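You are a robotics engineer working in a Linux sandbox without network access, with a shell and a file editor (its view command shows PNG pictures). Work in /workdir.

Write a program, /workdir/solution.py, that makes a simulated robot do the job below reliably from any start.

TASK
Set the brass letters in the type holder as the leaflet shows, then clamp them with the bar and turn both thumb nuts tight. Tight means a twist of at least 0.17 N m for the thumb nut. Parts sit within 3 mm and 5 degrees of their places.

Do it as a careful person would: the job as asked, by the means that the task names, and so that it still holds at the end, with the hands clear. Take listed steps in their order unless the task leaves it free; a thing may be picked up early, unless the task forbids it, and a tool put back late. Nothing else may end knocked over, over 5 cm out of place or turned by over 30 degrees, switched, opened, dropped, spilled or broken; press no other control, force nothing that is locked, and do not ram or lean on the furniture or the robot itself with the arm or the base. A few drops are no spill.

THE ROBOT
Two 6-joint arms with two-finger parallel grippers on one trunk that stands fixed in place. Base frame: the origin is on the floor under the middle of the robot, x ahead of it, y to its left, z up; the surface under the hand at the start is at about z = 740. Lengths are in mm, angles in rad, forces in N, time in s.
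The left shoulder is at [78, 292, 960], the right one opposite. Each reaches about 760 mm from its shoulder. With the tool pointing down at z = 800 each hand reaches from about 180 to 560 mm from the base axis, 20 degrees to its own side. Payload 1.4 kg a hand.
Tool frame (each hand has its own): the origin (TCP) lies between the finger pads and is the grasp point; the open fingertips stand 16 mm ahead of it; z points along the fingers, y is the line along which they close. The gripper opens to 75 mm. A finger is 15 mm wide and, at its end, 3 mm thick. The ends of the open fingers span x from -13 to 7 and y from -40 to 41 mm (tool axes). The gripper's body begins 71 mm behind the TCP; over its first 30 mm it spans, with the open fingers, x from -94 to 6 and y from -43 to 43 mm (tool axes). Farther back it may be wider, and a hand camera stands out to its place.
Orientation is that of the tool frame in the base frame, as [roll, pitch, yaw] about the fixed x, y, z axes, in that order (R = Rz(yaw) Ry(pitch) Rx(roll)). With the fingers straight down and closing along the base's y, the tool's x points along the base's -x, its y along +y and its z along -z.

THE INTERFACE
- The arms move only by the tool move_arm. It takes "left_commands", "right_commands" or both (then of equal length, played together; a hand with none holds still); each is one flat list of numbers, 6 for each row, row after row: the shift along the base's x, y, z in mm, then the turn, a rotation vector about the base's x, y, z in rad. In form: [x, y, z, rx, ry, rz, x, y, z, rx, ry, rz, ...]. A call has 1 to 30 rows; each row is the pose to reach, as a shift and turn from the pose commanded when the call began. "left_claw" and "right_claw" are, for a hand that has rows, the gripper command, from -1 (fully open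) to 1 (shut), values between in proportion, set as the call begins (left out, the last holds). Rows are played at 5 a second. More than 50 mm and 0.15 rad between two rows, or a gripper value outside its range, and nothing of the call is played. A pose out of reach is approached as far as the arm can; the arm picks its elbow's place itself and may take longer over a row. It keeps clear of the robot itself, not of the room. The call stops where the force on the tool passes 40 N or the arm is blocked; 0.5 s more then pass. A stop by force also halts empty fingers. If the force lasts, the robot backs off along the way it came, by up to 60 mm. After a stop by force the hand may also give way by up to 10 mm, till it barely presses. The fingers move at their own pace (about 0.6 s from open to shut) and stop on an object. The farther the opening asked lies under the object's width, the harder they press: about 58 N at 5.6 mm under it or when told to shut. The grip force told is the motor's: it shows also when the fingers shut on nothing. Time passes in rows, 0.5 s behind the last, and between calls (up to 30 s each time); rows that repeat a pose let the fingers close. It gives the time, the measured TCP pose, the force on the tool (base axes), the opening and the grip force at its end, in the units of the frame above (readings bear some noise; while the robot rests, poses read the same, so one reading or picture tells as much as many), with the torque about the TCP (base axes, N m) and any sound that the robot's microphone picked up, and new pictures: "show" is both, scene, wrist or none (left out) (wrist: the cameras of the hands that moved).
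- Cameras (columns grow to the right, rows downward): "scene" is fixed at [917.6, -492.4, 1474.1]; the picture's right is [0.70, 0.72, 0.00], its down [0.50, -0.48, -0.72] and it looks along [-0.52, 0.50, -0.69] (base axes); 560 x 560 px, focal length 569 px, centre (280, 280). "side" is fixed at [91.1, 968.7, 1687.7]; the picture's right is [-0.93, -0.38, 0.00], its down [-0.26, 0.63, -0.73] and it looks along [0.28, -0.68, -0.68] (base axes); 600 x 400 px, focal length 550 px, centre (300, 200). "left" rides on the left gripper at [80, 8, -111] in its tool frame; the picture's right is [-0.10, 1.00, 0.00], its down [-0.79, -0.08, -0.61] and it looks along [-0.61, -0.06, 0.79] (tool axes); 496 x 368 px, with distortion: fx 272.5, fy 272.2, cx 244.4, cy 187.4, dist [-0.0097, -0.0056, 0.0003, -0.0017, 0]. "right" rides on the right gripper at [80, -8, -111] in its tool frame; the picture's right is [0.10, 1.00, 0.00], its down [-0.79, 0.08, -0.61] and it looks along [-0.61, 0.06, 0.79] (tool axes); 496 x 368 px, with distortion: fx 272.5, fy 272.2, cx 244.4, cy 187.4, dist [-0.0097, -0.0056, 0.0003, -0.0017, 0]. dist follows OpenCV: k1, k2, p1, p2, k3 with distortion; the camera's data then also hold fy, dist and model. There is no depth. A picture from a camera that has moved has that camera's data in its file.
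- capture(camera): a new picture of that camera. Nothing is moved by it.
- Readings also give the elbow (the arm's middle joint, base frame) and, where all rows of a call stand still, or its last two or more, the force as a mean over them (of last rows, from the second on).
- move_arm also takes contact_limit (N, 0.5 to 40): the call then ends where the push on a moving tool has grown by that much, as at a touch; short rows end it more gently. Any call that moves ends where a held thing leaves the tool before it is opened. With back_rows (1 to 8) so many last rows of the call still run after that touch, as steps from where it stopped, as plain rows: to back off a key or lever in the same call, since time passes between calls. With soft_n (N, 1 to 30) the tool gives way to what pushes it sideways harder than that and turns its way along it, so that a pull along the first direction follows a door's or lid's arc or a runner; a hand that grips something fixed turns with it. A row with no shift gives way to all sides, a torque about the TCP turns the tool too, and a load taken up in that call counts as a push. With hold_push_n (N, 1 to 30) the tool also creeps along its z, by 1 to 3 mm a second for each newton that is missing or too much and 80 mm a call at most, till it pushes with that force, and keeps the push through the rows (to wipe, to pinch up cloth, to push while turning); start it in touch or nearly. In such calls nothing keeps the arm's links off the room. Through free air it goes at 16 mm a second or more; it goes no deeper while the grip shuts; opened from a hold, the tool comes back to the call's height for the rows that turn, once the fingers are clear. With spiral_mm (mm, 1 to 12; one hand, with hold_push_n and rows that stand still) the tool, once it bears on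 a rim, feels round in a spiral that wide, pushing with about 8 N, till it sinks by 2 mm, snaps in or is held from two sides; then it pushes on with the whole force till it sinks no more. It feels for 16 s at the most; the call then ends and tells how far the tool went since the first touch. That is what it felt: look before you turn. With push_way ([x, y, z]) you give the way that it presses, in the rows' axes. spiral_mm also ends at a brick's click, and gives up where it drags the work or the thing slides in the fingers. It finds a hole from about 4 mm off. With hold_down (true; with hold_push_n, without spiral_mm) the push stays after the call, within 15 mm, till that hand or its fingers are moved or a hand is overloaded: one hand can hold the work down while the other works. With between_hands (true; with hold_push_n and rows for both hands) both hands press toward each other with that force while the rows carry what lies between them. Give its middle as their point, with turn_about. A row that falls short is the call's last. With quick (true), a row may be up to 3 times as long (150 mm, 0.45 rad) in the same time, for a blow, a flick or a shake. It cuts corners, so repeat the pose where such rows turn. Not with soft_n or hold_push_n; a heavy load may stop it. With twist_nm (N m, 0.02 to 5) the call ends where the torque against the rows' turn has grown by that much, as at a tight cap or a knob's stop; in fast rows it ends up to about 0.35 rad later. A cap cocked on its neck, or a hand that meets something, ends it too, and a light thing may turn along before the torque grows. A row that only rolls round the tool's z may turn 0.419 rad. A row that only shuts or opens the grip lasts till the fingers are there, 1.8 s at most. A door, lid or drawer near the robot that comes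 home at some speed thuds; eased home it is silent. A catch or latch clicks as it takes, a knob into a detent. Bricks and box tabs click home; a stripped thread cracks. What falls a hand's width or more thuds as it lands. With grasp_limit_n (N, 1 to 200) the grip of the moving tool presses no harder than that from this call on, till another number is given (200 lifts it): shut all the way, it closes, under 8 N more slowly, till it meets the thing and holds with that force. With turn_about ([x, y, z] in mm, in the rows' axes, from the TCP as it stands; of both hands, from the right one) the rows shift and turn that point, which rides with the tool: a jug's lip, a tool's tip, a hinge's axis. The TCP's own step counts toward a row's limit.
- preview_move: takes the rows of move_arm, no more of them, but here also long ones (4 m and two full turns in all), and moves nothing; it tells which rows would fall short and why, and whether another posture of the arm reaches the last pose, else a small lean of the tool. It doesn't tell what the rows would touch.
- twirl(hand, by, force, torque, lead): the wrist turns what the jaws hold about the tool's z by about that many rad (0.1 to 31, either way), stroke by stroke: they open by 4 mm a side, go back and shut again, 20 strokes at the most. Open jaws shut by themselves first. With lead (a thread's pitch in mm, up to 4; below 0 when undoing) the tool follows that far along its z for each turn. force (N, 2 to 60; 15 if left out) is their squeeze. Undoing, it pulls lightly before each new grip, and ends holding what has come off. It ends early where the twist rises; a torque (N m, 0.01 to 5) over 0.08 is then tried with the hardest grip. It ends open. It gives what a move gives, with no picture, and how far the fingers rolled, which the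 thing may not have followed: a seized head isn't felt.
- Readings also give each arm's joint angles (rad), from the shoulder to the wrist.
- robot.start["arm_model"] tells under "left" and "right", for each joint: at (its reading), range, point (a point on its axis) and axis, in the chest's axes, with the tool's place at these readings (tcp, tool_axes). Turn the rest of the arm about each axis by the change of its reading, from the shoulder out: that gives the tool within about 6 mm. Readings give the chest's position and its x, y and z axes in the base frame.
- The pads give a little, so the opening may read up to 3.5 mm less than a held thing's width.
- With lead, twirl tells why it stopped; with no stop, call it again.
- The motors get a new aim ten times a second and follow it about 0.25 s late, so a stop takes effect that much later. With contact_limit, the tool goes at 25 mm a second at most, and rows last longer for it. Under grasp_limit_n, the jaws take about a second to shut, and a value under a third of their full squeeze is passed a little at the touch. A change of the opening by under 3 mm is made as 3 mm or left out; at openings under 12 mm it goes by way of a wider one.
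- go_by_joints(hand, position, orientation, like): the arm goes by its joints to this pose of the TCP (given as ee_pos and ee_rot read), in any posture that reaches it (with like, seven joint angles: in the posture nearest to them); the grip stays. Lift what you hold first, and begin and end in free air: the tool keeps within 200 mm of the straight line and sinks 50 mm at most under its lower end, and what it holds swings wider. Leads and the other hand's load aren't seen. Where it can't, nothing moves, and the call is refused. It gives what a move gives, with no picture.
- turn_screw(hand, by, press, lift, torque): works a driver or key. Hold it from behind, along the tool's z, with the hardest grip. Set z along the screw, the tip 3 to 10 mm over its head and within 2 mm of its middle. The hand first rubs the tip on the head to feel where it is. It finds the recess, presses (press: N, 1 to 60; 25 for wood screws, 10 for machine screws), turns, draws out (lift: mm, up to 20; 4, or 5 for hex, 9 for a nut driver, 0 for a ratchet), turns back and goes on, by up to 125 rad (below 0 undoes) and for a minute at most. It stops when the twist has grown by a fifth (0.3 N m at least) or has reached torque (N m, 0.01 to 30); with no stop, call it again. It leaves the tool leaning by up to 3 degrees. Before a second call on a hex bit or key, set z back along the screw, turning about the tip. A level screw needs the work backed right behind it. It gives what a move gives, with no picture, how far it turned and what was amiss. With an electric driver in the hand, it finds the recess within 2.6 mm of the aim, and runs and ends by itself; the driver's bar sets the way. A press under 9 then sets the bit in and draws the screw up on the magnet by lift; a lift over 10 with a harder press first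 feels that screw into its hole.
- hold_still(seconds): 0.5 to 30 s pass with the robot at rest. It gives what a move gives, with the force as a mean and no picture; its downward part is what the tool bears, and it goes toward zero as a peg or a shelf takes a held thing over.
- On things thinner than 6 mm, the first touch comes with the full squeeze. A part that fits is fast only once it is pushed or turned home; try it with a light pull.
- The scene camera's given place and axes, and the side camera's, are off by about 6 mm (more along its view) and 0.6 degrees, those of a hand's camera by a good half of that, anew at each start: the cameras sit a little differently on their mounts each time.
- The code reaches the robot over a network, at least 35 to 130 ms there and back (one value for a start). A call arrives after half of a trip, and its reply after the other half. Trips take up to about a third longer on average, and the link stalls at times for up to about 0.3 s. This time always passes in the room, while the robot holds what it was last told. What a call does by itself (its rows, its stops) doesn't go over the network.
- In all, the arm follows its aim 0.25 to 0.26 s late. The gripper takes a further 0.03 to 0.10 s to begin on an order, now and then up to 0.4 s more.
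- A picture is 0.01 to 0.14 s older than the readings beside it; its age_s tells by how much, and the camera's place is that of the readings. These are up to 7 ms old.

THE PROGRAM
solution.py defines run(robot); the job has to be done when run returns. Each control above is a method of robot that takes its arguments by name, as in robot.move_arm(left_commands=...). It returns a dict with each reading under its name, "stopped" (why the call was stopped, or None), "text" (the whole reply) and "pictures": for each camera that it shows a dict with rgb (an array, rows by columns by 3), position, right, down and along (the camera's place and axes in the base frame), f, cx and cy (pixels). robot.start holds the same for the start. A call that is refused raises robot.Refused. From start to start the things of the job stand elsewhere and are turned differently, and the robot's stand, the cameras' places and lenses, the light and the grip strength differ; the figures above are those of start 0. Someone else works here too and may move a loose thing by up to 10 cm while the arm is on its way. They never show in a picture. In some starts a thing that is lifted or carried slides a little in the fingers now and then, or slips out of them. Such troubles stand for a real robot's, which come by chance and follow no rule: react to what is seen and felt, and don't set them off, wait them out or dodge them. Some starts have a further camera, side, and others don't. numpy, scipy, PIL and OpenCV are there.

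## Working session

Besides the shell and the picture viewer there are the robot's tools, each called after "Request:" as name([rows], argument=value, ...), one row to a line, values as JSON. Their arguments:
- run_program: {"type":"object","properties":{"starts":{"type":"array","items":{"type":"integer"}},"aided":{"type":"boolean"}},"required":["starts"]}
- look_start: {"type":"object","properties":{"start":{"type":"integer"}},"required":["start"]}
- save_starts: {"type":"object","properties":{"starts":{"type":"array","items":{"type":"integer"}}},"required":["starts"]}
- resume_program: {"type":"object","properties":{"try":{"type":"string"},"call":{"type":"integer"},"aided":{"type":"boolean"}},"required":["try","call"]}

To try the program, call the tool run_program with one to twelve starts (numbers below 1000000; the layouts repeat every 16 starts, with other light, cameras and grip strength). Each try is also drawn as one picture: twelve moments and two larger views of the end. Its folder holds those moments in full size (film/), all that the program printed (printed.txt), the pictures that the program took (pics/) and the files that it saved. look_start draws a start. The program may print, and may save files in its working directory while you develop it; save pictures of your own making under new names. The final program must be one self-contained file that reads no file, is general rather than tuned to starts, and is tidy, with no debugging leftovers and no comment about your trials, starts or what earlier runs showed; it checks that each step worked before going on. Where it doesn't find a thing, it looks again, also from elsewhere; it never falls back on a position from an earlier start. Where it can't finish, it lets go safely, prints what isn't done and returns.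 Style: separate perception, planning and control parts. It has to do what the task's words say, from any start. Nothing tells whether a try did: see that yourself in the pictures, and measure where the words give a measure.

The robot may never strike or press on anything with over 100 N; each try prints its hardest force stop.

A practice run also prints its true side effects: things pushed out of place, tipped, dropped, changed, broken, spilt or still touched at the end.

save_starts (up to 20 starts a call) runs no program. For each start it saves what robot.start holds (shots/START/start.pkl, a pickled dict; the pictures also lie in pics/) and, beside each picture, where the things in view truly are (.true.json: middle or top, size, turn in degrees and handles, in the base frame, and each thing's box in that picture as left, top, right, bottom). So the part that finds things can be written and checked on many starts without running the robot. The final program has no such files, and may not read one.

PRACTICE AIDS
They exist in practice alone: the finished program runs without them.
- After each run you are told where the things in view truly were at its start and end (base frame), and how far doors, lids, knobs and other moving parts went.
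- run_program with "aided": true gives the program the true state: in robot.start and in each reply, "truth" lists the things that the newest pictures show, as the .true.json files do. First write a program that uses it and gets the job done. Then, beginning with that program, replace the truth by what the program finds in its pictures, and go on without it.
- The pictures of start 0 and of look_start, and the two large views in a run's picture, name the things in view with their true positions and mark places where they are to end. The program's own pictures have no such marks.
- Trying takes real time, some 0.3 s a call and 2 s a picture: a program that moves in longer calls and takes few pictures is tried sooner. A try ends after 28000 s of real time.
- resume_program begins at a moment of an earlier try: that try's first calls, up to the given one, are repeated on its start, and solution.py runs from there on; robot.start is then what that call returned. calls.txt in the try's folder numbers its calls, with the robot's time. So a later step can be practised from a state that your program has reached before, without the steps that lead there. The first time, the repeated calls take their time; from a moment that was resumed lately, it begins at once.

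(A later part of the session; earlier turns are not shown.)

```bash
cd /workdir && cat src/85_work.py src/90_job.py
```

```text
# ======================================================================================
# Control: handling the parts
# ======================================================================================


class Worker(Scout):
    """Takes parts up and sets them down. A held part is not among the world's things."""

    BAR_GRIP, NUT_GRIP = 30.0, 20.0
    TIGHT = 0.26  # N m beyond the arm's own friction; 0.17 is asked for
    FEELING = 1.8 * np.array([0 * X, X, -X, Y, -Y, X + Y, -X - Y, X - Y, Y - X])  # where a hole is felt for, in turn

    def take_hold(self, move, force=200.0):
        hand, thing, kind = self.hands[move.side], move.thing, move.thing.kind
        planned = thing.pose
        thing.barred.append((move.side, move.grasp))
        self.travel_to(hand, standoff(planned @ move.grasp), move.width + move.play)
        view = self.look(hand, thing.read)
        change = gap(thing.pose, planned)
        if thing not in self.world.things or thing.kind != kind or norm(change[:3]) > 9 or norm(change[3:]) > 12 * DEG:
            thing.barred.pop()
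            raise Interrupted(f"the {kind} is not as it was")
        place = self.world.pinpoint(view, thing)
        goal = place @ move.grasp
        if self.world.space([thing]).room(thing.pose @ move.grasp, move.width + move.play) < -1.5:
            raise Interrupted(f"something is in the way at the {kind}")
        above = nudge(goal, 0.55 * gap(standoff(goal), goal))
        if not hand.reaches(hand.line([above, goal])):
            raise Interrupted(f"the {move.side} arm cannot get at the {kind}")
        hand.arrive(above, 3.0)
        hand.go(goal, 7.0)
        if norm(gap(goal, hand.tool)[:3]) > 2.5:
            hand.press(goal, 0 * Z, 6)
        offset = gap(inv(hand.tool) @ place, inv(move.grasp)) * (1, 0, 1, 0, 1, 0)
        hand.grip(0, force)
        if not thing.read:
            thing.looks = 0
        if not (-3.5 < hand.opening - move.width < 1.5 if thing.read else hand.opening > 6):
            raise Interrupted(f"the {move.side} hand did not get hold of the {kind}")
        hand.held, hand.hold, hand.width = thing, nudge(inv(move.grasp), offset), hand.opening + 0.8
        self.world.things.remove(thing)
        return hand

    def pick(self, move):
        hand = self.take_hold(move)
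        move.thing.barred = []
        hand.go(standoff(hand.tool))

    def let_go(self, hand, bearing=True):
        thing = hand.held
        thing.pose, hand.held = hand.tool @ hand.hold, None
        thing.grain, thing.views, thing.looks = 9.0, [], 0
        self.world.things.append(thing)
        if bearing:
            hand.relax()
        hand.grip(hand.width + 9)
        hand.go(standoff(hand.tool))

    def bring(self, hand, target):
        """Carry the held part over a pose, and see how it sits in the fingers."""
        self.travel_to(hand, standoff(target @ inv(hand.hold)))
        return self.look(hand)

    def put(self, hand, target):
        """Set the held part down on a level top."""
        thing = hand.held
        self.bring(hand, target)
        goal = target @ inv(hand.hold)
        if self.world.space().room(goal, hand.width + 9) < -1.5 or self.world.crowded(target, thing.kind):
            raise Interrupted("the place to put it down is not free")
        hand.go(shifted(goal, 8 * Z))
        hand.go(shifted(goal, (-2.5 if thing.read else -6.0) * Z), 4.0, free=False)
        self.let_go(hand)
        thing.pose = self.world.settled(thing)
        self.look(hand)

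    def seat(self, hand, goal, last):
        """Set the held block in its slot, one edge of its foot first, and slide it up to its neighbour.

        The last block of a row has no room to spare, so it goes down along its neighbour's side.
        """
        world, kind, depth = self.world, hand.held.kind, RAIL - FLOOR
        axes, outward = world.holder[:3, :3], np.sign(carry(inv(world.holder), goal[:3, 3])[0])
        at = lambda *offset: in_slot(world, goal, *offset) @ inv(hand.hold)
        inside = lambda: gap(hand.tool @ hand.hold, goal)[2] < 0.6 * depth
        y, away, along = (0.0, 3, axes @ (0, -2.5, 0)) if last else (8.5, 0, 0 * Z)
        self.bring(hand, in_slot(world, goal, 2, 10, 0, SLOT_TILT, away))
        world.doubt = True
        for x in (2.5, 1.5, 3.5):
            hand.arrive(at(x, 10, depth + 8, SLOT_TILT, away), 1.5)
            self.look(hand, False)
            if last:
                hand.go(at(x, 0, depth + 6, SLOT_TILT, away), 3.0, 1.6 * along, False)
                hand.press(at(x, 0, depth + 6, SLOT_TILT, away), along)
            hand.go(at(x, y, depth - 1.5, SLOT_TILT, away), 3.0, along, False)
            hand.go([at(-2, y, depth - 2.5, SLOT_TILT, away), at(-1.5, y, 0.5, 2, away / 2)], 2.5,
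                    along + axes @ (-0.5, 0, -0.5), False)
            for push in (0.5, 1.5):
                if not inside():
                    hand.press(at(-1, y, 0.5, 2, away / 2), along + axes @ (-push, 0, -1), 12, 1.55)
            if inside():
                break
            hand.relax()
            hand.go(shifted(hand.tool, 8 * Z), 4.0, free=False)
        else:
            raise Interrupted(f"the {kind} does not go into its slot")
        hand.go(at(0, -1, 1), 3.0, axes @ (0, -3, 0), False)
        hand.press(at(0, 0, 0), axes @ (1.5 * outward, -3, -2))
        self.let_go(hand)

    def lay_bar(self, hand, goal):
        """Bring the held bar over the studs and let it go just above them."""
        self.bring(hand, goal)
        hand.arrive(shifted(goal @ inv(hand.hold), 9 * Z), 2.0)
        self.look(hand, False)
        hand.arrive(goal @ inv(hand.hold), 1.0)
        self.let_go(hand, False)

    def lower_bar_end(self, move, end):
        """Take one end of the bar that lies on the studs, feel its hole onto the stud and bring it down."""
        holder, other = self.world.holder, self.world.holes(move.thing)[1 - end]
        hand = self.take_hold(move, self.BAR_GRIP)
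        far, rests = STUDS[1 - end] + other[2] * Z, -WEIGHTS["bar"] / 2 * Z  # half its weight lies on the far end
        at = lambda offset: holder @ bar_between(STUDS[end] + STUD_TOP * Z + offset, far) @ inv(hand.hold)
        height = lambda: self.world.holes(Thing("bar", hand.tool @ hand.hold))[end, 2]
        for offset in self.FEELING:
            hand.go(at(offset + 1.5 * Z), 2.0, rests, False)
            hand.press(at(offset - 3 * Z), rests - 2 * Z, 12, 1.55)
            if height() < STUD_TOP - 4.5:
                hand.go(move.target @ inv(hand.hold), 3.0, rests - 2 * Z, False)
                hand.press(move.target @ inv(hand.hold), rests - 4 * Z, 12, 1.55)
                break
        self.let_go(hand)

    def pinch_nut(self, hand, force):
        hand.grip(0, force)
        if abs(hand.opening - 2 * NUT_RADIUS) > 3.5:
            raise Interrupted("the nut is not between the fingers")

    def turn(self, hand, stroke, height):
        """One clockwise stroke, with a grip that slips before the thread is harmed."""
        self.pinch_nut(hand, self.NUT_GRIP)
        turned = np.linspace(0, stroke.angle, int(stroke.angle / 0.135) + 2)[1:]
        hand.glide(hand.joints(stroke.tool(height - PITCH * turned / 2 / np.pi, turned)), force=-1.5 * Z, free=False)

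    def pull_tight(self, hand, stroke, height):
        """Turn the nut on in small steps with the hardest grip till it resists enough. Gives the torque that it took.

        The first steps are made with open fingers, and tell how much of the reading is the arm's own.
        """
        def step(turned):
            hand.glide(hand.joints(stroke.tool(height, np.array([turned]))), free=False)
            return hand.twist()

        turned, torque, most = 10 * DEG, 0.0, 0.0
        idle = np.mean([step(share * turned) for share in (0.4, 0.7, 1.0)])
        self.pinch_nut(hand, 200.0)
        while most < self.TIGHT and turned < stroke.angle:
            turned += (5.0 if torque < 0.1 else 2.5) * DEG
            torque = step(turned) - idle
            most = max(most, torque)
        return most

    def start_nut(self, hand, stroke, grasp):
        """Feel the held nut onto its stud and give it the first turn."""
        goal = stroke.tool(0.0) @ inv(grasp)
        at = lambda offset: shifted(goal, offset) @ inv(hand.hold)
        self.bring(hand, shifted(goal, STUD_TOP * Z))
        for offset in self.FEELING:
            hand.arrive(at(offset + (STUD_TOP + 5) * Z), 0.8)
            if not self.look(hand, False).held and norm(offset):
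                raise Interrupted("the nut does not show between the fingers")
            hand.go(at(offset + (STUD_TOP - 1) * Z), 2.0, -Z, False)
            hand.press(at(offset + THREAD_TOP * Z), -2 * Z, 12, 1.55)
            hand.press(at(THREAD_TOP * Z), 2.5 * hand.tool[:3, 1] - 2 * Z, 6)
            if norm(gap(hand.tool, at(0 * Z))[:2]) < 4:  # the stud holds it against a push from the side
                break
            hand.relax()
            hand.go(shifted(hand.tool, 7 * Z), 4.0, free=False)
        else:
            raise Interrupted("the nut does not go onto its stud")
        hand.press(at(THREAD_TOP * Z), -2 * Z, 6)
        self.turn(hand, replace(stroke, pinch=stroke.pinch @ inv(grasp) @ inv(hand.hold)), THREAD_TOP)
        self.let_go(hand)

    def run_down(self, stroke, end):
        """Turn the nut on a stud by a few strokes, and tight if it gets home. Gives its height and the torque it took."""
        hand, wide = self.hands[stroke.side], 2 * NUT_RADIUS + 11
        self.travel_to(hand, standoff(stroke.tool(THREAD_TOP)), wide)
        height = self.world.nut_height(self.look(hand, False), end)
        if height is None:
            return None, 0.0
        height, lead, torque = np.clip(height, CLAMPED, STUD_TOP), PITCH * stroke.angle / 2 / np.pi, 0.0
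        needed, most = int((height - CLAMPED + 0.6) / lead), int(7 * np.pi / stroke.angle)
        hand.arrive(stroke.tool(height + 16), 2.0)
        hand.go(stroke.tool(height), 5.0)
        for count in range(min(needed, most)):
            self.turn(hand, stroke, height)
            height = max(height - lead, CLAMPED)
            hand.relax()
            hand.grip(wide)
            if count + 1 < most or needed <= most:
                hand.glide(hand.joints(stroke.tool(height, np.linspace(stroke.angle, 0, int(stroke.angle / 0.135) + 2)[1:])))
        if needed <= most:
            torque = self.pull_tight(hand, stroke, height)
            hand.relax()
            hand.grip(wide)
        hand.go(standoff(hand.tool))
        return self.world.nut_height(self.look(hand, False), end), torque

    def recover(self):
        """After a mishap: get clear of things, put down what is still held, and see where it went."""
        for hand in [self.hands[side] for side in self.out]:
            if hand.held:
                hand.grip(0, rows=4)
                if hand.opening < max(hand.width - 9, 6):
                    self.world.lost, hand.held = carry(hand.tool, hand.hold[:3, 3]), None
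            if not hand.held:
                hand.grip(min(max(hand.opening, hand.width) + 9, OPEN))
            if self.world.space().clearance(hand.tool, hand.balls()) < 14 and hand.tool[2, 3] < CRUISE + 40:
                hand.go(standoff(hand.tool))
            hand.find_aim()
            self.look(hand, self.surveyed)
            if hand.held:
                targets = plan_aside(self.world, hand.side, hand.held, hand.hold, hand.width)
                if not targets:
                    raise Interrupted(f"there is no place to put the {hand.held.kind} down")
                self.put(hand, targets[self.mishaps % len(targets)])


# ======================================================================================
# The job
# ======================================================================================


class Job(Worker):
    """Decides from the state of the table what to do next, till all is done."""

    PARTS = 19  # sixteen blocks, the bar and two nuts
    PATIENCE = 60  # steps that may pass without progress

    def __init__(self, robot):
        super().__init__(robot)
        self.places = [slot_places(*row) for row in ROWS]
        self.rows = [[] for _ in ROWS]  # the blocks that stand in their places
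        self.nuts = [None, None]  # the nuts on the studs
        self.untightened = [0, 1, 0]  # the first nut is tried again once the second has drawn the bar down
        self.proofed = self.upset = False
        self.spots, self.searched = [], 0

    def loose(self, kind):
        return [thing for thing in self.world.things if thing.kind == kind and thing.read and not thing.done]

    def make(self, move):
        self.pick(move)
        self.put(self.hands[move.side], move.target)

    def clear(self, thing):
        """Take one step toward having a part read and standing free."""
        if not thing.read and thing.looks < 3:
            return self.inspect(thing)
        move = plan_away(self.world, thing)
        if move:
            return self.make(move)
        self.make_room(thing)

    def make_room(self, thing):
        """Move away a neighbour that keeps the fingers from a part."""
        thing.barred = []
        others = [other for other in self.world.things if other is not thing and not other.done
                  and other.kind not in ("bar", *SPARES) and norm(other.middle - thing.middle) < 70]
        for other in sorted(others, key=lambda other: norm(other.middle - thing.middle)):
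            if not other.read and other.looks < 3:
                return self.inspect(other)
            move = plan_away(self.world, other)
            if move:
                return self.make(move)
        self.inspect(thing)

    def search(self):
        """Look at the next stretch of the table, beginning where a part last went missing."""
        if self.world.lost is not None or not self.spots:
            centre = self.world.holder[:3, 3] if self.world.lost is None else self.world.lost
            self.spots, self.searched, self.world.lost = plan_search(self.world, centre), 0, None
        self.searched += 1
        self.peek(self.spots.pop(0), 280)

    def seek(self):
        """Take one step toward finding a part that is needed and not known."""
        things = sorted(self.world.things, key=lambda thing: thing.looks)
        unread = [thing for thing in things if not thing.read]
        unsure = [thing for thing in things if thing.kind in WIDTHS and not thing.sure and thing.looks < 2]
        if unread and unread[0].looks < 3:
            self.inspect(unread[0])
        elif len(things) < self.PARTS and (self.world.lost is not None or self.searched < 6):
            self.search()
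        elif unread:
            self.clear(unread[self.mishaps % len(unread)])
        elif unsure:
            self.inspect(unsure[0])
        else:
            self.search()

    def set_letter(self, row, places):
        letter, place = places[len(row)]
        blocks = self.loose(letter)
        strays = [thing for thing in self.world.things if not thing.done and self.world.on_holder(thing)]
        moves = [plan_letter(self.world, block, place) for block in blocks if not strays or strays == [block]]
        move = min(filter(None, moves), key=lambda move: move.cost, default=None)
        if move and move.last:
            self.pick(move)
            self.seat(self.hands[move.side], move.target, len(row) == len(places) - 1)
            if self.confirm(self.hands[move.side], letter, move.target):
                move.thing.pose, move.thing.done, move.thing.looks = move.target, True, 0
                row.append(move.thing)
                self.world.doubt = False
        elif move:
            self.make(move)
        elif strays:
            self.clear(max(strays, key=lambda thing: thing.middle[1] + 3 * thing.middle[2] - 8 * thing.looks))
        elif blocks:
            self.make_room(blocks[0])
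        else:
            self.seek()

    def confirm(self, hand, letter, place):
        """Whether a letter stands at its place, as seen from where the hand is or else from above."""
        if self.world.stands(self.look(hand, False), letter, place):
            return True
        view = self.peek(carry(place, TYPE_HEIGHT * Z), 170)
        return bool(view and self.world.stands(view, letter, place))

    def proofread(self):
        """Read both rows anew. From a letter that is not as it should be, the rest of its row counts as loose."""
        view = self.peek(carry(self.world.holder, TYPE_HEIGHT * Z), 200)
        for row in self.rows:
            for count, block in enumerate(row):
                if not (view and self.world.stands(view, block.kind, block.pose)
                        or self.confirm(self.nearest_hands(block.middle)[0], block.kind, block.pose)):
                    for other in row[count:]:
                        other.done = False
                    del row[count:]
                    self.peek(block.middle, 170)
                    break
        self.world.doubt = False

    @property
    def bar(self):
        return next((thing for thing in self.world.things if thing.kind == "bar"), None)

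    def seek_bar(self):
        """Look for the bar, first where it was last seen, then all over the table."""
        centre = self.calibration.fixture(2)[:3, 3] if self.world.lost is None else self.world.lost
        views, self.world.lost = [], None
        for spot in plan_search(self.world, centre):
            views += filter(None, [self.peek(spot, 350)])
            if views and self.world.find_bar(views[-3:]):
                return

    def view_bar(self, bar):
        """Look at both ends of the bar on the holder. Tells whether it lies over the studs."""
        ends = sorted(carry(self.world.holder, 0.9 * STUDS + STUD_TOP * Z), key=lambda end: self.nearest_hands(end)[0].side not in self.out)
        views = [view for view in (self.peek(end, 170) for end in ends) if view]
        return bool(views) and self.world.fit_laid_bar(views, bar)

    def set_bar(self):
        world, bar = self.world, self.bar
        over_studs = lambda reach: norm((world.holes(bar) - STUDS)[:, :2]).max() < reach
        if bar and over_studs(20) and not self.view_bar(bar):
            world.things.remove(bar)
            world.lost, bar = bar.middle, None
        if not bar:
            return self.seek_bar()
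        if not over_studs(8):
            move = plan_bar(world, bar)
            if not move:
                return self.make_room(bar)
            self.pick(move)
            return self.lay_bar(self.hands[move.side], move.target)
        ends = [end for end, hole in enumerate(world.holes(bar)) if hole[2] > BAR_SEAT + 1]
        moves = [(move, end) for end in ends for move in [plan_bar_end(world, bar, end)] if move]
        if moves:
            self.lower_bar_end(*min(moves, key=lambda entry: entry[0].cost))
        elif not ends:
            bar.pose, bar.done = world.holder @ pose(BAR_SEAT * Z), True

    def set_nut(self, end):
        nuts = self.loose("nut")
        plans = [plan for plan in (plan_nut(self.world, nut, end) for nut in nuts if nut.upright) if plan[0]]
        move, stroke = min(plans, key=lambda plan: plan[0].cost, default=(None, None))
        if move and move.last:
            self.pick(move)
            self.start_nut(self.hands[move.side], stroke, move.grasp)
            move.thing.pose, move.thing.done = stroke.stud @ pose(THREAD_TOP * Z), True
            self.nuts[end] = move.thing
        elif move:
            self.make(move)
        elif nuts:
            self.clear(nuts[self.mishaps % len(nuts)])
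        else:
            self.seek()

    def tighten(self, end):
        nut = self.nuts[end]
        stroke = min(sum(plan_strokes(self.world, end, [nut]), []), key=lambda stroke: stroke.cost)
        height, torque = self.run_down(stroke, end)
        if height is None:
            view = self.peek(nut.middle, 170, (0.5, 0, -1))
            height = view and self.world.nut_height(view, end)
        if height is None:
            self.world.things.remove(nut)
            self.world.lost, self.nuts[end] = nut.middle, None
        else:
            nut.pose = stroke.stud @ pose(height * Z)
            if torque >= self.TIGHT and height < CLAMPED + 2.5:
                self.untightened.pop(0)

    def advance(self):
        """Do the next thing that needs doing."""
        unset = [(row, places) for row, places in zip(self.rows, self.places) if len(row) < len(places)]
        covered = self.bar and self.world.on_holder(self.bar) and not unset
        if not self.surveyed:
            self.survey()
        elif not covered and (self.world.doubt or not (unset or self.proofed)):
            self.proofread()
            self.proofed = not unset
        elif unset:
            self.proofed = False
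            self.set_letter(*unset[0])
        elif not (self.bar and self.bar.done):
            self.set_bar()
        elif self.nuts[self.untightened[0]]:
            self.tighten(self.untightened[0])
        else:
            self.set_nut(self.untightened[0])

    def undone(self):
        """What is still to be done, in words."""
        steps = [f"setting {word[len(row):]} of {word}" for row, (word, *_) in zip(self.rows, ROWS) if len(row) < len(word)]
        steps += [] if self.bar and self.bar.done else ["laying the bar"]
        return steps + [f"tightening the {('right', 'left')[end]} nut" for end in sorted(set(self.untightened))]

    def attempt(self, step):
        """Take a step, after clearing up from a mishap in the one before. Tells whether it went through."""
        try:
            if self.upset:
                self.recover()
            self.upset = False
            step()
        except Exception as trouble:  # whatever it was, things are looked at anew
            print(f"Trying again: {trouble}.")
            self.upset, self.mishaps = True, self.mishaps + 1
        return not self.upset

    def withdraw(self):
        for side in sorted(self.out):
            self.park(self.hands[side])

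    def run(self):
        best, idle = 0, 0
        while self.undone() and idle < self.PATIENCE:
            self.attempt(self.advance)
            progress = sum(thing.done for thing in self.world.things) + 3 - len(self.untightened)
            best, idle = (progress, 0) if progress > best else (best, idle + 1)
        if not any(self.attempt(self.withdraw) for _ in range(4)):
            for hand in self.hands.values():
                hand.grip(OPEN)
        print("Not done: " + "; ".join(self.undone()) + "." if self.undone() else "The type is set and clamped.")


def run(robot):
    Job(robot).run()
```

```bash
cd /workdir && cat dev/rec.py e4.py lg.sh tl.sh k3.py; cat dev/lib.py dev/ed.py
```

```text
# ---- dev only
import pickle,time,traceback
np.set_printoptions(precision=1,suppress=True,linewidth=190)
REC=[];TAG=[''];W=[];STATES={};VERBOSE=[False]
class Proxy:
    def __init__(s,robot,n=0):s.r=robot;s.start=robot.start;s.Refused=robot.Refused;s.n=n;s.clock=robot.start.get('clock',0)
    def __getattr__(s,name):
        def call(**k):
            s.n+=1
            try:r=getattr(s.r,name)(**k)
            except s.Refused as e:print('     REFUSED',name,e);raise
            s.clock=r.get('clock',s.clock)
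            if name=='preview_move' and 'every row is in reach' not in r['text']:print('     preview:',r['text'][:60],'...',r['text'][r['text'].find('('):][:90])
            if any(x in r.get('text','') for x in ('sound','heard','crack','thud')):print('     SOUND',[l for l in r['text'].split('\n') if any(x in l for x in ('sound','heard','crack','thud'))])
            if r.get('stopped'):print('     STOPPED',r['stopped'])
            return r
        return call
_pic=Hand.picture
def _picture(self):
    p=_pic(self);REC.append(dict(side=self.side,pic={k:v for k,v in p.items() if k!='rgb'},png=cv2.imencode('.png',p['rgb'])[1],q=self.q.copy(),lash=self.lash.copy(),opening=self.opening,tag=TAG[0],t=self.reply['clock'],
      held=self.held and (self.held.kind,self.hold.copy()),things=[(t.kind,t.pose.copy(),t.read,t.done,t.grain) for t in W[0].world.things] if W else []));return p
Hand.picture=_picture
_loc=Calibration.locate
def _locate(self,view,*a,**k):
    n=_loc(self,view,*a,**k);REC[-1].update(camera=view.camera,tool=view.tool,n=n,x=self.x.copy());return n
Calibration.locate=_locate
_init=Scout.__init__
def _i(self,robot):
    _init(self,robot);W[:]=[self]
Scout.__init__=_i
def clock():return W[0].robot.clock
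GOAL=[None]
def where(hand):
    A=W[0].world.holder[:3,:3];g=gap(hand.tool@hand.hold,GOAL[0]);return '%s %s F%s'%(g[:3]@A,g[3:]@A/DEG,np.array(hand.reply[hand.side+'_force']))
def _trace(cls,name):
    f=getattr(cls,name)
    def g(self,*a,**k):
        r=f(self,*a,**k)
        if GOAL[0] is not None and self.held:print('       %-7s'%name,where(self))
        return r
    setattr(cls,name,g)
_trace(Hand,'go');_trace(Hand,'press')
_look=Scout.look
def _l(self,hand,*a,**k):
    h0=hand.hold;t0=hand.tool;v=_look(self,hand,*a,**k)
    if VERBOSE[0]:
        s='     look #%d %s t%.0f n%d jump %s'%(len(REC)-1,hand.side[0],clock(),v.support,gap(hand.tool,t0)[:3])
        if hand.held:s+=' held '+('%s f%.2f o%.2f'%(gap(hand.hold,h0)*[1,1,1,57,57,57],v.held.face,v.held.outline) if v.held else 'UNSEEN')
        print(s)
    return v
Scout.look=_l
def name(t):return '%s%s(%d,%d,%d%s)'%(t.kind,'!' if t.sure else '' if t.read else '?',*t.middle.round(),'' if t.upright else ' t%.0f'%(np.arccos(np.clip(t.pose[2,2],-1,1))/DEG))
def things():return ' '.join(name(t) for t in W[0].world.things if not t.done)
def _log(cls,fn,text,goal=None):
    f=getattr(cls,fn)
    def g(self,*a,**k):
        print('  %s %s  [t%.0f c%d]'%(fn.replace('take_hold','pick'),text(self,*a,**k),clock(),self.robot.n))
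        if goal:GOAL[0]=goal(self,*a,**k)
        try:return f(self,*a,**k)
        finally:
            if goal:GOAL[0]=None
    setattr(cls,fn,g)
_log(Worker,'take_hold',lambda s,m,*a:'%s %s w%.0f cost %.1f %s'%(name(m.thing),m.side,m.width,m.cost,'last' if m.last else ''))
_log(Worker,'put',lambda s,h,t:'%s tilt %.0f'%(t[:3,3],np.arccos(np.clip(t[2,2],-1,1))/DEG))
_log(Worker,'seat',lambda s,h,g,l:h.held.kind,lambda s,h,g,l:g)
_log(Scout,'inspect',lambda s,t:name(t))
for fn in ('recover','proofread','search'):_log(Job,fn,lambda s:things() if fn=='search' else '')
_log(Job,'make_room',lambda s,t:name(t))
_st=World.stands
def _stands(self,view,kind,place):
    r=_st(self,view,kind,place);_,l,f=read_face(view,place,6,(kind,),[0],view.hidden)[0];fit=fit_part(view,kind,f,LEVEL,(view.hidden,1+view.hidden),(2,2,2))
    g=gap(fit.pose,place);print('     stands',kind,r,'%.2f'%fit.face,(g[:3]@self.holder[:3,:3])[:2],'%.1f'%(g[5]/DEG));return r
World.stands=_stands
def pack(w):
    T=list(w.world.things);tp=lambda t:{k:v for k,v in t.__dict__.items() if k!='views'}
    return pickle.dumps(dict(cal={k:v for k,v in w.calibration.__dict__.items() if k!='chains'},things=[tp(t) for t in T],
      job={k:v for k,v in w.__dict__.items() if k not in('robot','world','calibration','hands','rows','nuts')},nuts=[T.index(n) if n in T else None for n in w.nuts],rows=[[T.index(b) for b in r if b in T] for r in w.rows],
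      hands={s:{k:v for k,v in h.__dict__.items() if k not in('robot','chain','calibration','reply','held')} for s,h in w.hands.items()}))
def restore(robot,path,call):
    D=pickle.load(open('/workdir/runs/'+path+'/rec.pkl','rb'));S=pickle.loads(D['states'][call])
    p=Proxy(robot,call);p.start=D['start'];w=Job(p);w.calibration.__dict__.update(S['cal'])
    w.world.things=[Thing(**t) for t in S['things']];w.__dict__.update({k:v for k,v in S['job'].items() if k!='places'});w.surveyed=True;w.rows=[[w.world.things[i] for i in r] for r in S['rows']]
    w.nuts=[None if i is None else w.world.things[i] for i in S.get('nuts',[None,None])]
    for s,h in w.hands.items():h.__dict__.update(S['hands'][s])
    return w
_adv=Job.advance
def _advance(self):
    STATES[self.robot.n]=pack(self);TAG[0]='work';VERBOSE[0]=self.surveyed
    if len(STATES)==2:print('survey done t%.0f'%clock(),self.calibration.x[60:]);print(things())
    return _adv(self)
Job.advance=_advance
def dump(w):
    cal={k:v for k,v in w.calibration.__dict__.items() if k!='chains'};STATES[w.robot.n]=pack(w)
    pickle.dump(dict(start=dict(w.robot.start),rec=REC,cal=cal,states=STATES),open('rec.pkl','wb'))
    print('END t%.0f call %d mishaps %d rows'%(clock(),w.robot.n,w.mishaps),[''.join(b.kind for b in r) for r in w.rows],things())
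def state(hand,ref=None,tag=''):
    H=W[0].world.holder;r=hand.reply;s=hand.side;p=inv(H)@hand.tool@(hand.hold if hand.held else np.eye(4))
    lag=gap(hand.aim,hand.chain.tool(hand.q+hand.SAG))
    print('    %-8s t%.0f p%s yaw %.1f F%s M%s lag%s %s op%.1f g%.0f %s'%(tag,clock(),p[:3,3],heading(p[:3,0])/DEG,np.array(r[s+'_force']),r[s+'_ft_torque'],lag[:3],lag[3:]/DEG,hand.opening,r[s+'_grip_force'],r.get('sound') or ''))

_log(Worker,'lay_bar',lambda s,h,g:'',lambda s,h,g:g)
_log(Worker,'lower_bar_end',lambda s,m,e:e,lambda s,m,e:m.target)
_log(Worker,'start_nut',lambda s,h,k,g:'%s %.0f'%(k.side,k.angle/DEG),lambda s,h,k,g:k.tool(THREAD_TOP)@inv(g))
_log(Job,'seek_bar',lambda s:'')
_w=where
def where(hand):
    if hand.held.kind!='bar':return _w(hand)
    h=W[0].world.holes(Thing('bar',hand.tool@hand.hold))-STUDS;return '%s %s F%s'%(h[0],h[1],np.array(hand.reply[hand.side+'_force']))
def _after(cls,fn,text):
    f=getattr(cls,fn)
    def g(self,*a,**k):
        r=f(self,*a,**k);print('     %s %s'%(fn,text(self,r,*a)));return r
    setattr(cls,fn,g)
_after(World,'fit_laid_bar',lambda s,r,v,b:'%s %s'%(r,(s.holes(b)-STUDS).ravel()))
_after(World,'nut_height',lambda s,r,*a:r and '%.1f'%r)
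_after(Worker,'pull_tight',lambda s,r,h,k,z:'%.2f read %s tilt %.0f angle %.0f'%(r,' '.join('%.2f'%x for x in TW[-14:]),np.arccos(-k.pinch[2,2])/DEG,k.angle/DEG))
TW=[];_tw=Hand.twist
def _twist(s):TW.append(_tw(s));return TW[-1]
Hand.twist=_twist
_after(Worker,'turn',lambda s,r,h,k,z:'  h%.1f M%.2f lag %.1f F%s g%.0f %s t%.0f'%(z,_tw(h),gap(h.aim,h.chain.tool(h.q))[5]/DEG,np.array(h.reply[h.side+'_force']),h.reply[h.side+'_grip_force'],'SOUND '+h.reply['text'][:300] if 'sound' in h.reply['text'] or 'hear' in h.reply['text'] else '',clock()))
LIMIT=[3500]
class Limit(BaseException):pass
_adv2=Job.advance
def _advance2(self):
    if clock()>LIMIT[0] or self.mishaps>14:raise Limit('dev limit')
    try:return _adv2(self)
    except (Interrupted,self.robot.Refused):raise
    except Exception:print('BUG',traceback.format_exc()[-900:]);raise
Job.advance=_advance2
def go(w):
    try:w.run()
    except Limit:print('DEV LIMIT')
    finally:dump(w)
def run(robot):go(Job(Proxy(robot)))
#!/bin/bash
# compact log: lg.sh run_dir
grep -v "^       " runs/$1/printed.txt | awk '!/look #/' | sed -E 's/^  (recover|search) .*\[/  \1 [/; s/ cost [0-9.]+//; s/  \[t([0-9]+) c([0-9]+)\]/ @\1/; s/^ +//' | cut -c1-110 | awk '/^stands/&&/True/{next}{printf "%s%s", $0, (/^pick/||/^Trying/||/^recover/||/^inspect/)?"; ":"\n"}'
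#!/bin/bash
# tl.sh RUN [lines]: log from the bar on, without repeats
awk '/pick bar|seek_bar/{f=1} f' runs/$1/printed.txt | grep -v "^     turn" | cut -c1-150 | head -${2:-90}
from dev.lib import *
import sys
def test(run,pairs):
    R,w=replay('runs/'+run);H=w.holder
    for ks,end in pairs:
        V=[recview(w,R[k],False) for k in ks];t=time.time()
        h=find_bar_end(V,H@pose(28*Z),STUDS[end])
        print(run,ks,None if h is None else carry(inv(H),h)-STUDS[end],np.array(DBG[-1]),'%.1fs'%(time.time()-t))
test('024_start3',[((121,123),0),((122,),1),((125,126),1),((128,129),0),((124,),0)])
test('024_start0',[((145,),0),((146,147),1),((148,150),1),((152,153),0),((156,157),1),((159,161),1),((160,),0),((168,170),0)])
test('022_start7',[((1,2),0),((0,),1),((3,6),0),((3,),1),((4,),0),((4,6),0),((4,7),0)])
import glob,pickle,sys,time
import numpy as np
np.set_printoptions(precision=2,suppress=True,linewidth=190)
for f in sorted(glob.glob('/workdir/src/[1-8]*.py')): exec(compile(open(f).read(),f,'exec'))
sys.path.insert(0,'/workdir')
from mont import mont
def reading(r,side): return pose(r[side+'_ee_pos'],Rotation.from_euler('xyz',r[side+'_ee_rot']).as_rotvec())
def canvas(v,S=2): return cv2.resize(np.clip(v.rgb[:,:,::-1],0,255).astype(np.uint8),None,fx=S,fy=S,interpolation=cv2.INTER_CUBIC)
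def dots(im,px,S=2,col=(0,255,0)):
    for p in np.round((px+.5)*S-.5).astype(int):
        if 0<=p[0]<im.shape[1] and 0<=p[1]<im.shape[0]: im[p[1],p[0]]=col
    return im
def edgeof(im,mask,S=2,col=(255,0,255)):
    m=cv2.resize(mask.astype(np.uint8),None,fx=S,fy=S,interpolation=cv2.INTER_NEAREST);im[cv2.dilate(m,None)!=m]=col;return im
def loadrec(path):
    D=pickle.load(open(path+'/rec.pkl','rb'));return D
def mkview(r):
    return View(dict(r['pic'],rgb=cv2.imdecode(r['png'],1)),r['side'],r['opening'])
from truth import truth
GOOD=['runs/015_start0','runs/015_start15','runs/015_start5','runs/015_start2','runs/015_start11','runs/014_start13']
def dataset(path):
    """views with their located cameras, truth (my frame), world"""
    D=loadrec(path);w=World(D['start']);w.calibration.__dict__.update({k:v for k,v in D['cal'].items() if k!='chains'});cal=w.calibration
    V=[]
    # relocate with the final calibration
    saved=cal.records;x=cal.x.copy();cov=cal.cov.copy();cal.solve=lambda:None
    for r in D['rec']:
        cal.records={s:[0]*20 for s in SIDES}
        v=mkview(r);v.support=cal.locate(v,r['q'],r['lash']);v.tag=r['tag'];v.raw=cv2.imdecode(r['png'],1);V.append(v)
    T=truth(int(path.split('start')[1])%16);H=[t for t in T if 'holder' in t['name']][0]
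    M=w.holder@pose((-H['centre'][0],-H['centre'][1],-740));out=[]
    for t in T:
        if 'letter' in t['name']:
            out.append(dict(letter=t['name'].split()[1].upper(),centre=carry(M,t['centre']),tilt=t['tilt'],yaw=(t['yaw']+90)*DEG+heading(M[:3,0]),foot=t['foot_top_z'][0]))
    return w,V,out
def quickset(path):
    D=loadrec(path);S=pickle.load(open(path+'/ds.pkl','rb'));w=World(D['start']);w.calibration.__dict__.update({k:v for k,v in D['cal'].items() if k!='chains'});V=[]
    for r,(c,t,n,tag) in zip(D['rec'],S['views']):
        v=mkview(r);w.calibration.foresee(v,r['q'],r['lash']);v.camera,v.tool,v.support,v.tag=c,t,n,tag;V.append(v)
    return w,V,S['T']
def crop(v,p,draws=(),S=3,R=40):
    im=canvas(v,S)
    for px,col in draws:dots(im,px,S,col)
    c=(v.project(p)+.5)*S-.5
    return np.ascontiguousarray(cv2.getRectSubPix(im,(2*R*S,2*R*S),tuple(map(float,np.round(c)+.5)))[::-1,::-1])
def replay(run):
    D=loadrec(run);w=World(D['start']);w.calibration.__dict__.update({k:v for k,v in D['cal'].items() if k!='chains'});return D['rec'],w
def recview(w,r,things=True):
    v=mkview(r);w.calibration.foresee(v,r['q'],r['lash']);v.camera,v.tool,v.support=r['camera'],r['tool'],r['n']
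    if things:w.things=[Thing(k,p,rd,g,done=dn) for k,p,rd,dn,g in r['things']]
    if r['held']:v.hidden|=v.paint(pieces_of(r['held'][0],v.tool@r['held'][1]),6)
    return v
def sub(p,a,b,n=1):
    p='/workdir/'+p;s=open(p).read()
    if s.count(a)<1 or (n and s.count(a)!=n):print('FAILED sub',p,repr(a[:70]),s.count(a));return
    open(p,'w').write(s.replace(a,b))
def between(p,a,b,new):
    p='/workdir/'+p;s=open(p).read()
    try:i=s.index(a);j=s.index(b,i+1) if b else len(s)
    except ValueError:print('FAILED between',p,a,b);return
    open(p,'w').write(s[:i]+new+s[j:])
```

```bash
cd /workdir && ./lg.sh 024_start7 | head -70 | cut -c1-220
```

```text
inspect lump?(574,303,753) @99; inspect lump?(221,369,753) @120; inspect V?(580,305,751 t90) @128; inspect V?(221,369,750 t96) @134; inspect V?(579,304,751 t90) @142; inspect V?(222,368,750 t96) @152; survey done t193 [ 
L!(397,244,763) F(441,216,763) E(431,283,763) I!(399,375,763) E!(539,221,763) O!(511,322,763) E!(463,381,763) 
pick O!(511,322,763) left w18 last @193; seat O @217
pick R(442,-224,763) right w18 last @242; seat R @266
pick R!(507,-224,763) right w18 last @290; seat R @303
pick V?(580,305,751 t90) left w18  @331; put [295.  114.8 751. ] tilt 90 @360
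inspect V?(293,103,751 t90) @375; inspect V?(293,101,751 t90) @385; inspect V?(293,103,751 t90) @395; pick lump?(222,368,753) left w38 last @405; put [355. 200. 748.] tilt 0 @422
inspect V?(353,201,758 t96) @438; inspect V?(353,201,758 t96) @443; inspect V?(353,201,758 t96) @455; pick V?(293,101,751 t90) right w18 last @466; put [ 295. -120.  740.] tilt 0 @491
pick A!(298,-121,755) left w18 last @508; seat A @535
pick V!(311,-223,763) right w18 last @558; seat V @577
pick E(431,283,763) left w18 last @606; seat E @626
pick L!(397,244,763) left w18 last @654; seat L @668
pick V?(353,201,758 t96) left w22  @699; put [295.7 -56.2 742.8] tilt 15 @723
pick A(297,-55,755) left w18 last @740; seat A @753
pick T!(376,-224,763) right w18 last @782; seat T @801
pick E!(539,220,763) left w18 last @823; seat E @843
pick L!(471,284,763) left w17  @871; put [295. 100. 740.] tilt 0 @886
pick L!(295,102,755) left w18 last @902; seat L @915
pick I!(399,375,763) left w18 last @936; seat I @949
pick E!(463,381,763) left w18  @978; put [295. 100. 740.] tilt 0 @992
pick E!(297,100,755) left w18 last @1006; seat E @1018
pick R!(267,221,763) left w18 last @1045; seat R @1056
Trying again: the R does not go into its slot.; recover [t1134 c608]; put [295. 100. 740.] tilt 0 @1138
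proofread F!(441,217,763) bar(408,-372,763) nut!(446,-260,753) nut(536,-282,753) P!(310,281,763) R!(294,100,75
stands O False 0.00 [3.9 4.5] -0.1
stands O False nan [0. 0.] 0.0
stands A False nan [0. 0.] 0.0
pick R!(294,100,755) left w18 last @1167; seat R @1189
Trying again: the R does not go into its slot.; recover [t1264 c675]; put [295. -60. 740.] tilt 0 @1268
proofread F!(441,217,763) bar(408,-372,763) nut!(446,-260,753) nut(536,-282,753) P!(310,281,763) R!(295,-59,75
stands L False nan [0. 0.] 0.0
stands L False nan [0. 0.] 0.0
pick R!(295,-59,755) left w18 last @1289; seat R @1301
Trying again: the R does not go into its slot.; recover [t1379 c737]; put [295.  -0. 740.] tilt 0 @1382
proofread F!(441,217,763) bar(408,-372,763) nut!(446,-260,753) nut(536,-282,753) P!(310,281,763) R!(293,3,755)
stands L False nan [0. 0.] 0.0
stands L False nan [0. 0.] 0.0
pick R!(293,3,755) left w18 last @1402; seat R @1419
Trying again: the R does not go into its slot.; recover [t1492 c800]; put [295. 100. 740.] tilt 0 @1495
proofread F!(441,217,763) bar(408,-372,763) nut!(446,-260,753) nut(536,-282,753) P!(310,281,763) R!(295,101,75
stands A False 0.18 [-5.2  5.1] -0.9
stands A False nan [0. 0.] 0.0
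pick R!(295,101,755) left w18 last @1528; seat R @1547
Trying again: the R does not go into its slot.; recover [t1631 c870]; put [295. -60. 740.] tilt 0 @1634
proofread F!(441,217,763) bar(408,-372,763) nut!(446,-260,753) nut(536,-282,753) P!(310,281,763) lump?(405,164
stands A False nan [0. 0.] 0.0
stands A False nan [0. 0.] 0.0
pick R!(294,-58,755) left w18 last @1664; seat R @1687
Trying again: the R does not go into its slot.; recover [t1761 c937]; put [295.  -0. 740.] tilt 0 @1764
proofread F!(441,217,763) bar(408,-372,763) nut!(446,-260,753) nut(536,-282,753) P!(310,281,763) lump?(405,164
stands L False nan [0. 0.] 0.0
stands L False nan [0. 0.] 0.0
pick R!(294,3,755) left w18 last @1784; seat R @1797
Trying again: the R does not go into its slot.; recover [t1881 c1002]; put [295. 100. 740.] tilt 0 @1884
proofread F!(441,217,763) bar(408,-372,763) nut!(446,-260,753) nut(536,-282,753) P!(310,281,763) lump?(405,164
stands A False 0.07 [-3.5  5.9] -2.5
stands A False nan [0. 0.] 0.0
pick R!(296,102,755) left w18 last @1916; seat R @1935
Trying again: the R does not go into its slot.; recover [t2012 c1070]; put [295. -60. 740.] tilt 0 @2015
proofread F!(441,217,763) bar(408,-372,763) nut!(446,-260,753) nut(536,-282,753) P!(310,281,763) lump?(405,164
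stands A False nan [0. 0.] 0.0
stands A False nan [0. 0.] 0.0
pick R!(293,-60,755) left w18 last @2045; seat R @2066
Trying again: the R does not go into its slot.; recover [t2146 c1138]; put [295.  -0. 740.] tilt 0 @2149
proofread F!(441,217,763) bar(408,-372,763) nut!(446,-260,753) nut(536,-282,753) P!(310,281,763) lump?(405,164
stands L False nan [0. 0.] 0.0
stands L False nan [0. 0.] 0.0
pick R!(295,2,755) left w18 last @2169; seat R @2181
Trying again: the R does not go into its slot.; recover [t2252 c1198]; put [295. 100. 740.] tilt 0 @2255
proofread F!(441,217,763) bar(408,-372,763) nut!(446,-260,753) nut(536,-282,753) P!(310,281,763) lump?(405,164
```

```bash
cd /workdir && grep -n "start_nut\|does not go onto" runs/024_start3/printed.txt; sed -n 440,506p runs/024_start3/printed.txt | cut -c1-140
```

```text
445:  start_nut right 180  [t1655 c889]
501:Trying again: the nut does not go onto its stud.
     look #142 r t1622 n134 jump [ 0.  -0.  -0.8]
     look #143 l t1635 n106 jump [ 0.1  0.  -0.7]
     fit_laid_bar True [-0.7 -0.1 19.  -0.1 -0.1 19. ]
  pick nut!(457,-314,753) right w24 cost 1.3 last  [t1635 c878]
     look #144 r t1646 n46 jump [-0.  -0.  -0.1]
  start_nut right 180  [t1655 c889]
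     look #145 r t1663 n75 jump [-0.9  0.5 -0.2] held [0.8 0.3 0.3 0.  0.3 0.1] f0.92 o0.67
       go      [-1.1 -1.5  8.5] [-0.1 -0.2 -0. ] F[-1.3  0.3 -1.4]
     look #146 r t1672 n65 jump [ 0.6 -0.7 -0.1] held [-0.2 -0.7  0.2 -0.1  0.3  0.1] f0.93 o0.71
       go      [-1.6 -2.6  3.4] [-0.4  0.3  0. ] F[-1.4 -1.1  1.7]
       press   [-1.6 -2.2  3.3] [-0.4  0.2 -0.2] F[-0.8  0.1  3.4]
       press   [-4.3 -3.5  2.9] [-1.   0.6 -0.4] F[1.7 1.4 3.3]
       go      [-2.5 -3.3 10.1] [-0.8  0.1 -0.4] F[ 0.4  0.2 -0.7]
       go      [3.6 1.5 8.4] [ 0.2 -0.1  0.3] F[ 0.   0.4 -1. ]
     look #147 r t1685 n66 jump [ 0.3  0.1 -0. ] held [ 0.1  0.  -0.2 -0.   0.3  0.1] f0.94 o0.77
       go      [ 0.1 -2.5  3.7] [-0.3  0.4 -0.2] F[-0.9  0.8  2.6]
       press   [ 0.1 -2.1  3.2] [-0.3  0.3 -0.3] F[-1.7  1.   3.2]
       press   [-4.  -4.1  2.9] [-0.7  0.5 -0.3] F[0.6 0.  2.5]
       go      [ 0.5 -2.1 12.3] [-0.4 -0.4 -0.4] F[ 0.3  0.4 -0.4]
       go      [-1.9 -1.5  9. ] [-0.2  0.1 -0.1] F[-0.5 -0.6  0.3]
     look #148 r t1702 n67 jump [ 0.2 -0.2  0.2] held [ 0.  -0.1 -0.  -0.   0.2  0.1] f0.92 o0.57
       go      [-5.  -2.3  3.7] [-0.2  0.3 -0.1] F[-1.7 -1.2  1.3]
       press   [-4.6 -2.4  3.5] [-0.5  0.4 -0.2] F[-0.8 -1.1  3.3]
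       press   [-6.2 -3.1  3.4] [-0.7  1.2 -0.1] F[1.8 1.5 3.2]
       go      [-3.8 -2.4 12.5] [-0.6  0.8 -0.2] F[ 0.1  0.6 -1. ]
       go      [0.  0.6 8. ] [-0.1 -0.  -0.1] F[-0.9  0.1 -1.3]
     look #149 r t1720 n67 jump [-0.  -0.3  0.1] held [-0.  -0.1  0.1 -0.1  0.3  0.1] f0.92 o0.59
       go      [-1.9 -0.2  3.5] [-0.3  0.3 -0.1] F[-1.4 -0.3  0.8]
       press   [-1.5 -0.6  3.2] [-0.5 -0.1 -0.2] F[-0.7 -1.4  3.3]
       press   [-5.2 -3.3  3. ] [-0.7  0.6 -0.2] F[-0.4  0.3  2.8]
       go      [-1.5 -1.4 12.3] [-0.5 -0.  -0.1] F[ 0.5  0.  -0.7]
       go      [-1.2 -3.1  8.6] [-0.1 -0.1  0.2] F[-1.   0.5 -0.5]
     look #150 r t1737 n69 jump [-0.5  0.6 -0.1] held [ 0.2  0.1 -0.2 -0.1  0.2  0.2] f0.96 o0.75
       go      [-1.8 -3.2  3.8] [-0.1  0.4  0. ] F[-1.4 -1.7  0.6]
       press   [-1.8 -3.   3.5] [-0.2  0.3 -0.1] F[-2.3  0.1  3.7]
       press   [-4.2 -3.   2.9] [-0.9  0.7 -0.2] F[0.3 0.  3.1]
       go      [-1.2 -2.4 11.9] [-0.7 -0.  -0.2] F[ 0.8  0.5 -0.7]
       go      [1.4 1.4 7.5] [ 0.1 -0.   0.1] F[-0.5  0.3 -0.7]
     look #151 r t1754 n60 jump [0.3 0.2 0.2] held [-0.  -0.  -0.1 -0.1  0.   0.2] f0.96 o0.79
       go      [-2.3 -1.3  4.1] [-0.4  0.4 -0.2] F[-1.  -0.2  1.4]
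       press   [-1.7 -1.7  3.7] [-0.7  0.5 -0.4] F[-0.8 -0.4  4.1]
       press   [-4.2 -2.7  3.5] [-0.6  0.5 -0.3] F[1.8 1.4 3.8]
       go      [-1.4 -1.6 12.2] [-0.4 -0.1 -0.2] F[-0.3  0.3 -0.7]
       go      [-4.4 -4.7  6.1] [-0.4  0.4 -0.1] F[-1.3 -0.4 -0.8]
     look #152 r t1767 n63 jump [-0.1 -0.2 -0.1] held [ 0.4  0.3 -0.6 -0.  -0.2  0.2] f0.97 o0.79
       go      [-3.7 -3.2  4.4] [-0.1  0.3  0. ] F[-0.9 -0.2  0.6]
       press   [-3.1 -3.7  4.1] [-0.4  0.1 -0.3] F[0.4 0.1 4.3]
       press   [-5.1 -4.8  3.8] [-1.   0.6 -0.3] F[-0.4  0.1  3.2]
       go      [-0.5 -2.6 13. ] [-0.7 -0.  -0.3] F[-0.5  0.2  0.2]
       go      [ 1.7 -2.5  8.5] [-0.1 -0.1 -0.2] F[-0.4  0.  -1. ]
     look #153 r t1781 n63 jump [-0.1 -0.4 -0.2] held [ 0.  -0.2 -0.  -0.1 -0.1  0.2] f0.97 o0.83
       go      [ 0.3 -3.4  4.2] [-0.2  0.5 -0. ] F[ 0.8 -0.3  2.9]
       press   [ 0.2 -3.7  3.7] [-0.5  0.  -0.3] F[-0.6 -1.   3.2]
       press   [-3.2 -4.6  3.4] [-1.   0.4 -0.3] F[-0.2 -0.4  2.2]
       go      [ 0.5 -3.2 13.1] [-1.  -0.2 -0.3] F[ 0.3  0.2 -1.2]
       go      [-1.7 -0.3  8.6] [-0.3  0.1 -0.2] F[0.5 0.9 0.1]
     look #154 r t1798 n64 jump [0.  0.4 0.2] held [-0.1 -0.1 -0.1 -0.  -0.1  0.1] f0.95 o0.74
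       go      [-4.1  0.1  4.2] [-0.2  0.4 -0.2] F[-1.1  0.2  1.4]
       press   [-3.9 -0.   3.9] [-0.2  0.3 -0.2] F[-1.7 -0.9  3.8]
       press   [-5.8 -1.3  3.6] [-0.4  1.1 -0.1] F[0.4 1.3 4.7]
       go      [-3.2  1.1 13.2] [-0.1  0.4  0.1] F[ 0.5  0.6 -0.3]
Trying again: the nut does not go onto its stud.
  recover P!(219,276,763) nut!(249,-300,753) F!(349,210,763)  [t1808 c971]
     look #155 r t1812 n92 jump [-0.2 -0.3 -0.1] held [ 0.1  0.4  0.  -0.1  0.2  0.2] f0.95 o0.77
Trying again: there is no place to put the nut down.
  recover P!(219,276,763) nut!(249,-300,753) F!(349,210,763)  [t1812 c974]
     look #156 r t1813 n92 jump [-0.1 -0.1 -0. ] held [-0.   0.1  0.1 -0.1  0.2  0.2] f0.95 o0.77
```

```bash
cd /workdir && grep -n "seat R" runs/024_start7/printed.txt | head -20; awk '/seat R  \[t1056/{f=1} f{print; n++} n>32{exit}' runs/024_start7/printed.txt | cut -c1-130
```

```text
23:  seat R  [t266 c150]
35:  seat R  [t303 c172]
211:  seat R  [t1056 c573]
269:  seat R  [t1189 c640]
325:  seat R  [t1301 c702]
381:  seat R  [t1419 c766]
437:  seat R  [t1547 c832]
493:  seat R  [t1687 c903]
549:  seat R  [t1797 c964]
605:  seat R  [t1935 c1034]
661:  seat R  [t2066 c1102]
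717:  seat R  [t2181 c1165]
773:  seat R  [t2309 c1231]
829:  seat R  [t2437 c1298]
  seat R  [t1056 c573]
     look #113 l t1062 n70 jump [0.8 1.4 0.1] held [ 0.2 -0.1  0.  -0.   0.1  0.1] f0.99 o0.28
       go      [ 1.7 11.2 15.8] [-2.6 -9.9 -0. ] F[-0.3  1.6  0. ]
     look #114 l t1064 n58 jump [-0.3 -0.6 -0.5] held [-0.  -0.  -0.1  0.  -0.1  0. ] f0.99 o0.28
       go      [ 3.6 -2.2 17.1] [ -3.5 -10.4  -0.5] F[ 0.3  3.1 -0.3]
       press   [ 3.9 -1.6 15.8] [ -3.1 -10.1  -0.3] F[ 1.2  1.1 -0.6]
       go      [ 3.7 -1.5 10.4] [ -3.3 -10.3  -0. ] F[-1.6  2.1 -0.4]
       go      [ 3.7 -1.7 10.6] [-2.2 -3.  -0.2] F[-1.6  3.4  3.5]
       press   [ 3.7 -1.8 10.6] [-2.4 -2.8 -0.1] F[-0.6  4.1  2.6]
       press   [ 3.2 -1.9 10.7] [-2.7 -2.5 -0.2] F[-0.2  4.8  4.5]
       go      [ 3.3 -0.4 17.8] [-2.5 -2.4  0.1] F[-0.2 -0.2 -0.8]
       go      [ 1.   9.9 14.6] [-2.6 -9.6  0.1] F[ 1.4  0.2 -1.2]
     look #115 l t1089 n54 jump [-0.1  0.5 -0.2] held [-0.  -0.   0.1  0.  -0.1 -0.1] f0.99 o0.30
       go      [ 2.3 -1.9 16.6] [ -3.7 -10.   -0. ] F[-0.7  3.1 -1.3]
       press   [ 2.7 -1.4 15.6] [ -3.2 -10.1  -0.1] F[ 0.   1.8 -1.7]
       go      [ 2.5 -1.3  9.8] [ -3.2 -10.3  -0.2] F[-1.1  3.7  0.8]
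       go      [ 2.6 -1.6 10.4] [-2.5 -2.6 -0.1] F[-2.6  3.7  4.4]
       press   [ 2.6 -1.7 10.4] [-2.6 -2.2 -0.2] F[-0.9  5.   5.3]
       press   [ 1.9 -1.6 10.5] [-2.5 -2.5 -0.2] F[1.1 4.2 4.9]
       go      [ 1.7 -0.4 18.8] [-2.3 -2.3 -0. ] F[ 1.6  0.3 -1.1]
       go      [ 1.6  9.5 14.9] [-2.9 -9.6  0. ] F[-0.6 -0.6 -1. ]
     look #116 l t1114 n57 jump [ 0.1 -0.3  0.1] held [-0.1 -0.  -0.   0.  -0.2 -0.1] f0.99 o0.38
       go      [ 6.3 -2.2 17.2] [ -3.6 -10.7  -0.3] F[-0.8  4.4  0.3]
       press   [ 6.  -1.7 15.4] [ -3.5 -10.6  -0.1] F[-0.7  2.1 -1.2]
       go      [ 6.  -1.8 10.4] [ -3.6 -10.6  -0.2] F[-1.9  4.2  1.2]
       go      [ 5.6 -1.8 10.6] [-2.2 -3.3 -0. ] F[-0.4  3.5  3.1]
       press   [ 5.5 -1.8 10.8] [-2.6 -3.3 -0.1] F[1.8 4.  3.5]
       press   [ 4.8 -2.3 10.8] [-2.7 -3.1 -0.2] F[1.3 5.4 3.5]
       go      [ 5.1 -0.4 17.5] [-2.6 -3.  -0. ] F[-2.   0.6 -1.3]
Trying again: the R does not go into its slot.
  recover F!(441,217,763) bar(408,-372,763) nut!(446,-260,753) nut(536,-282,753) P!(310,281,763)  [t1134 c608]
     look #117 l t1138 n88 jump [-0.6  0.2 -1.3] held [-0.1  0.   0.1  0.  -0.2 -0. ] f0.99 o0.62
  put [295. 100. 740.] tilt 0  [t1138 c611]
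```

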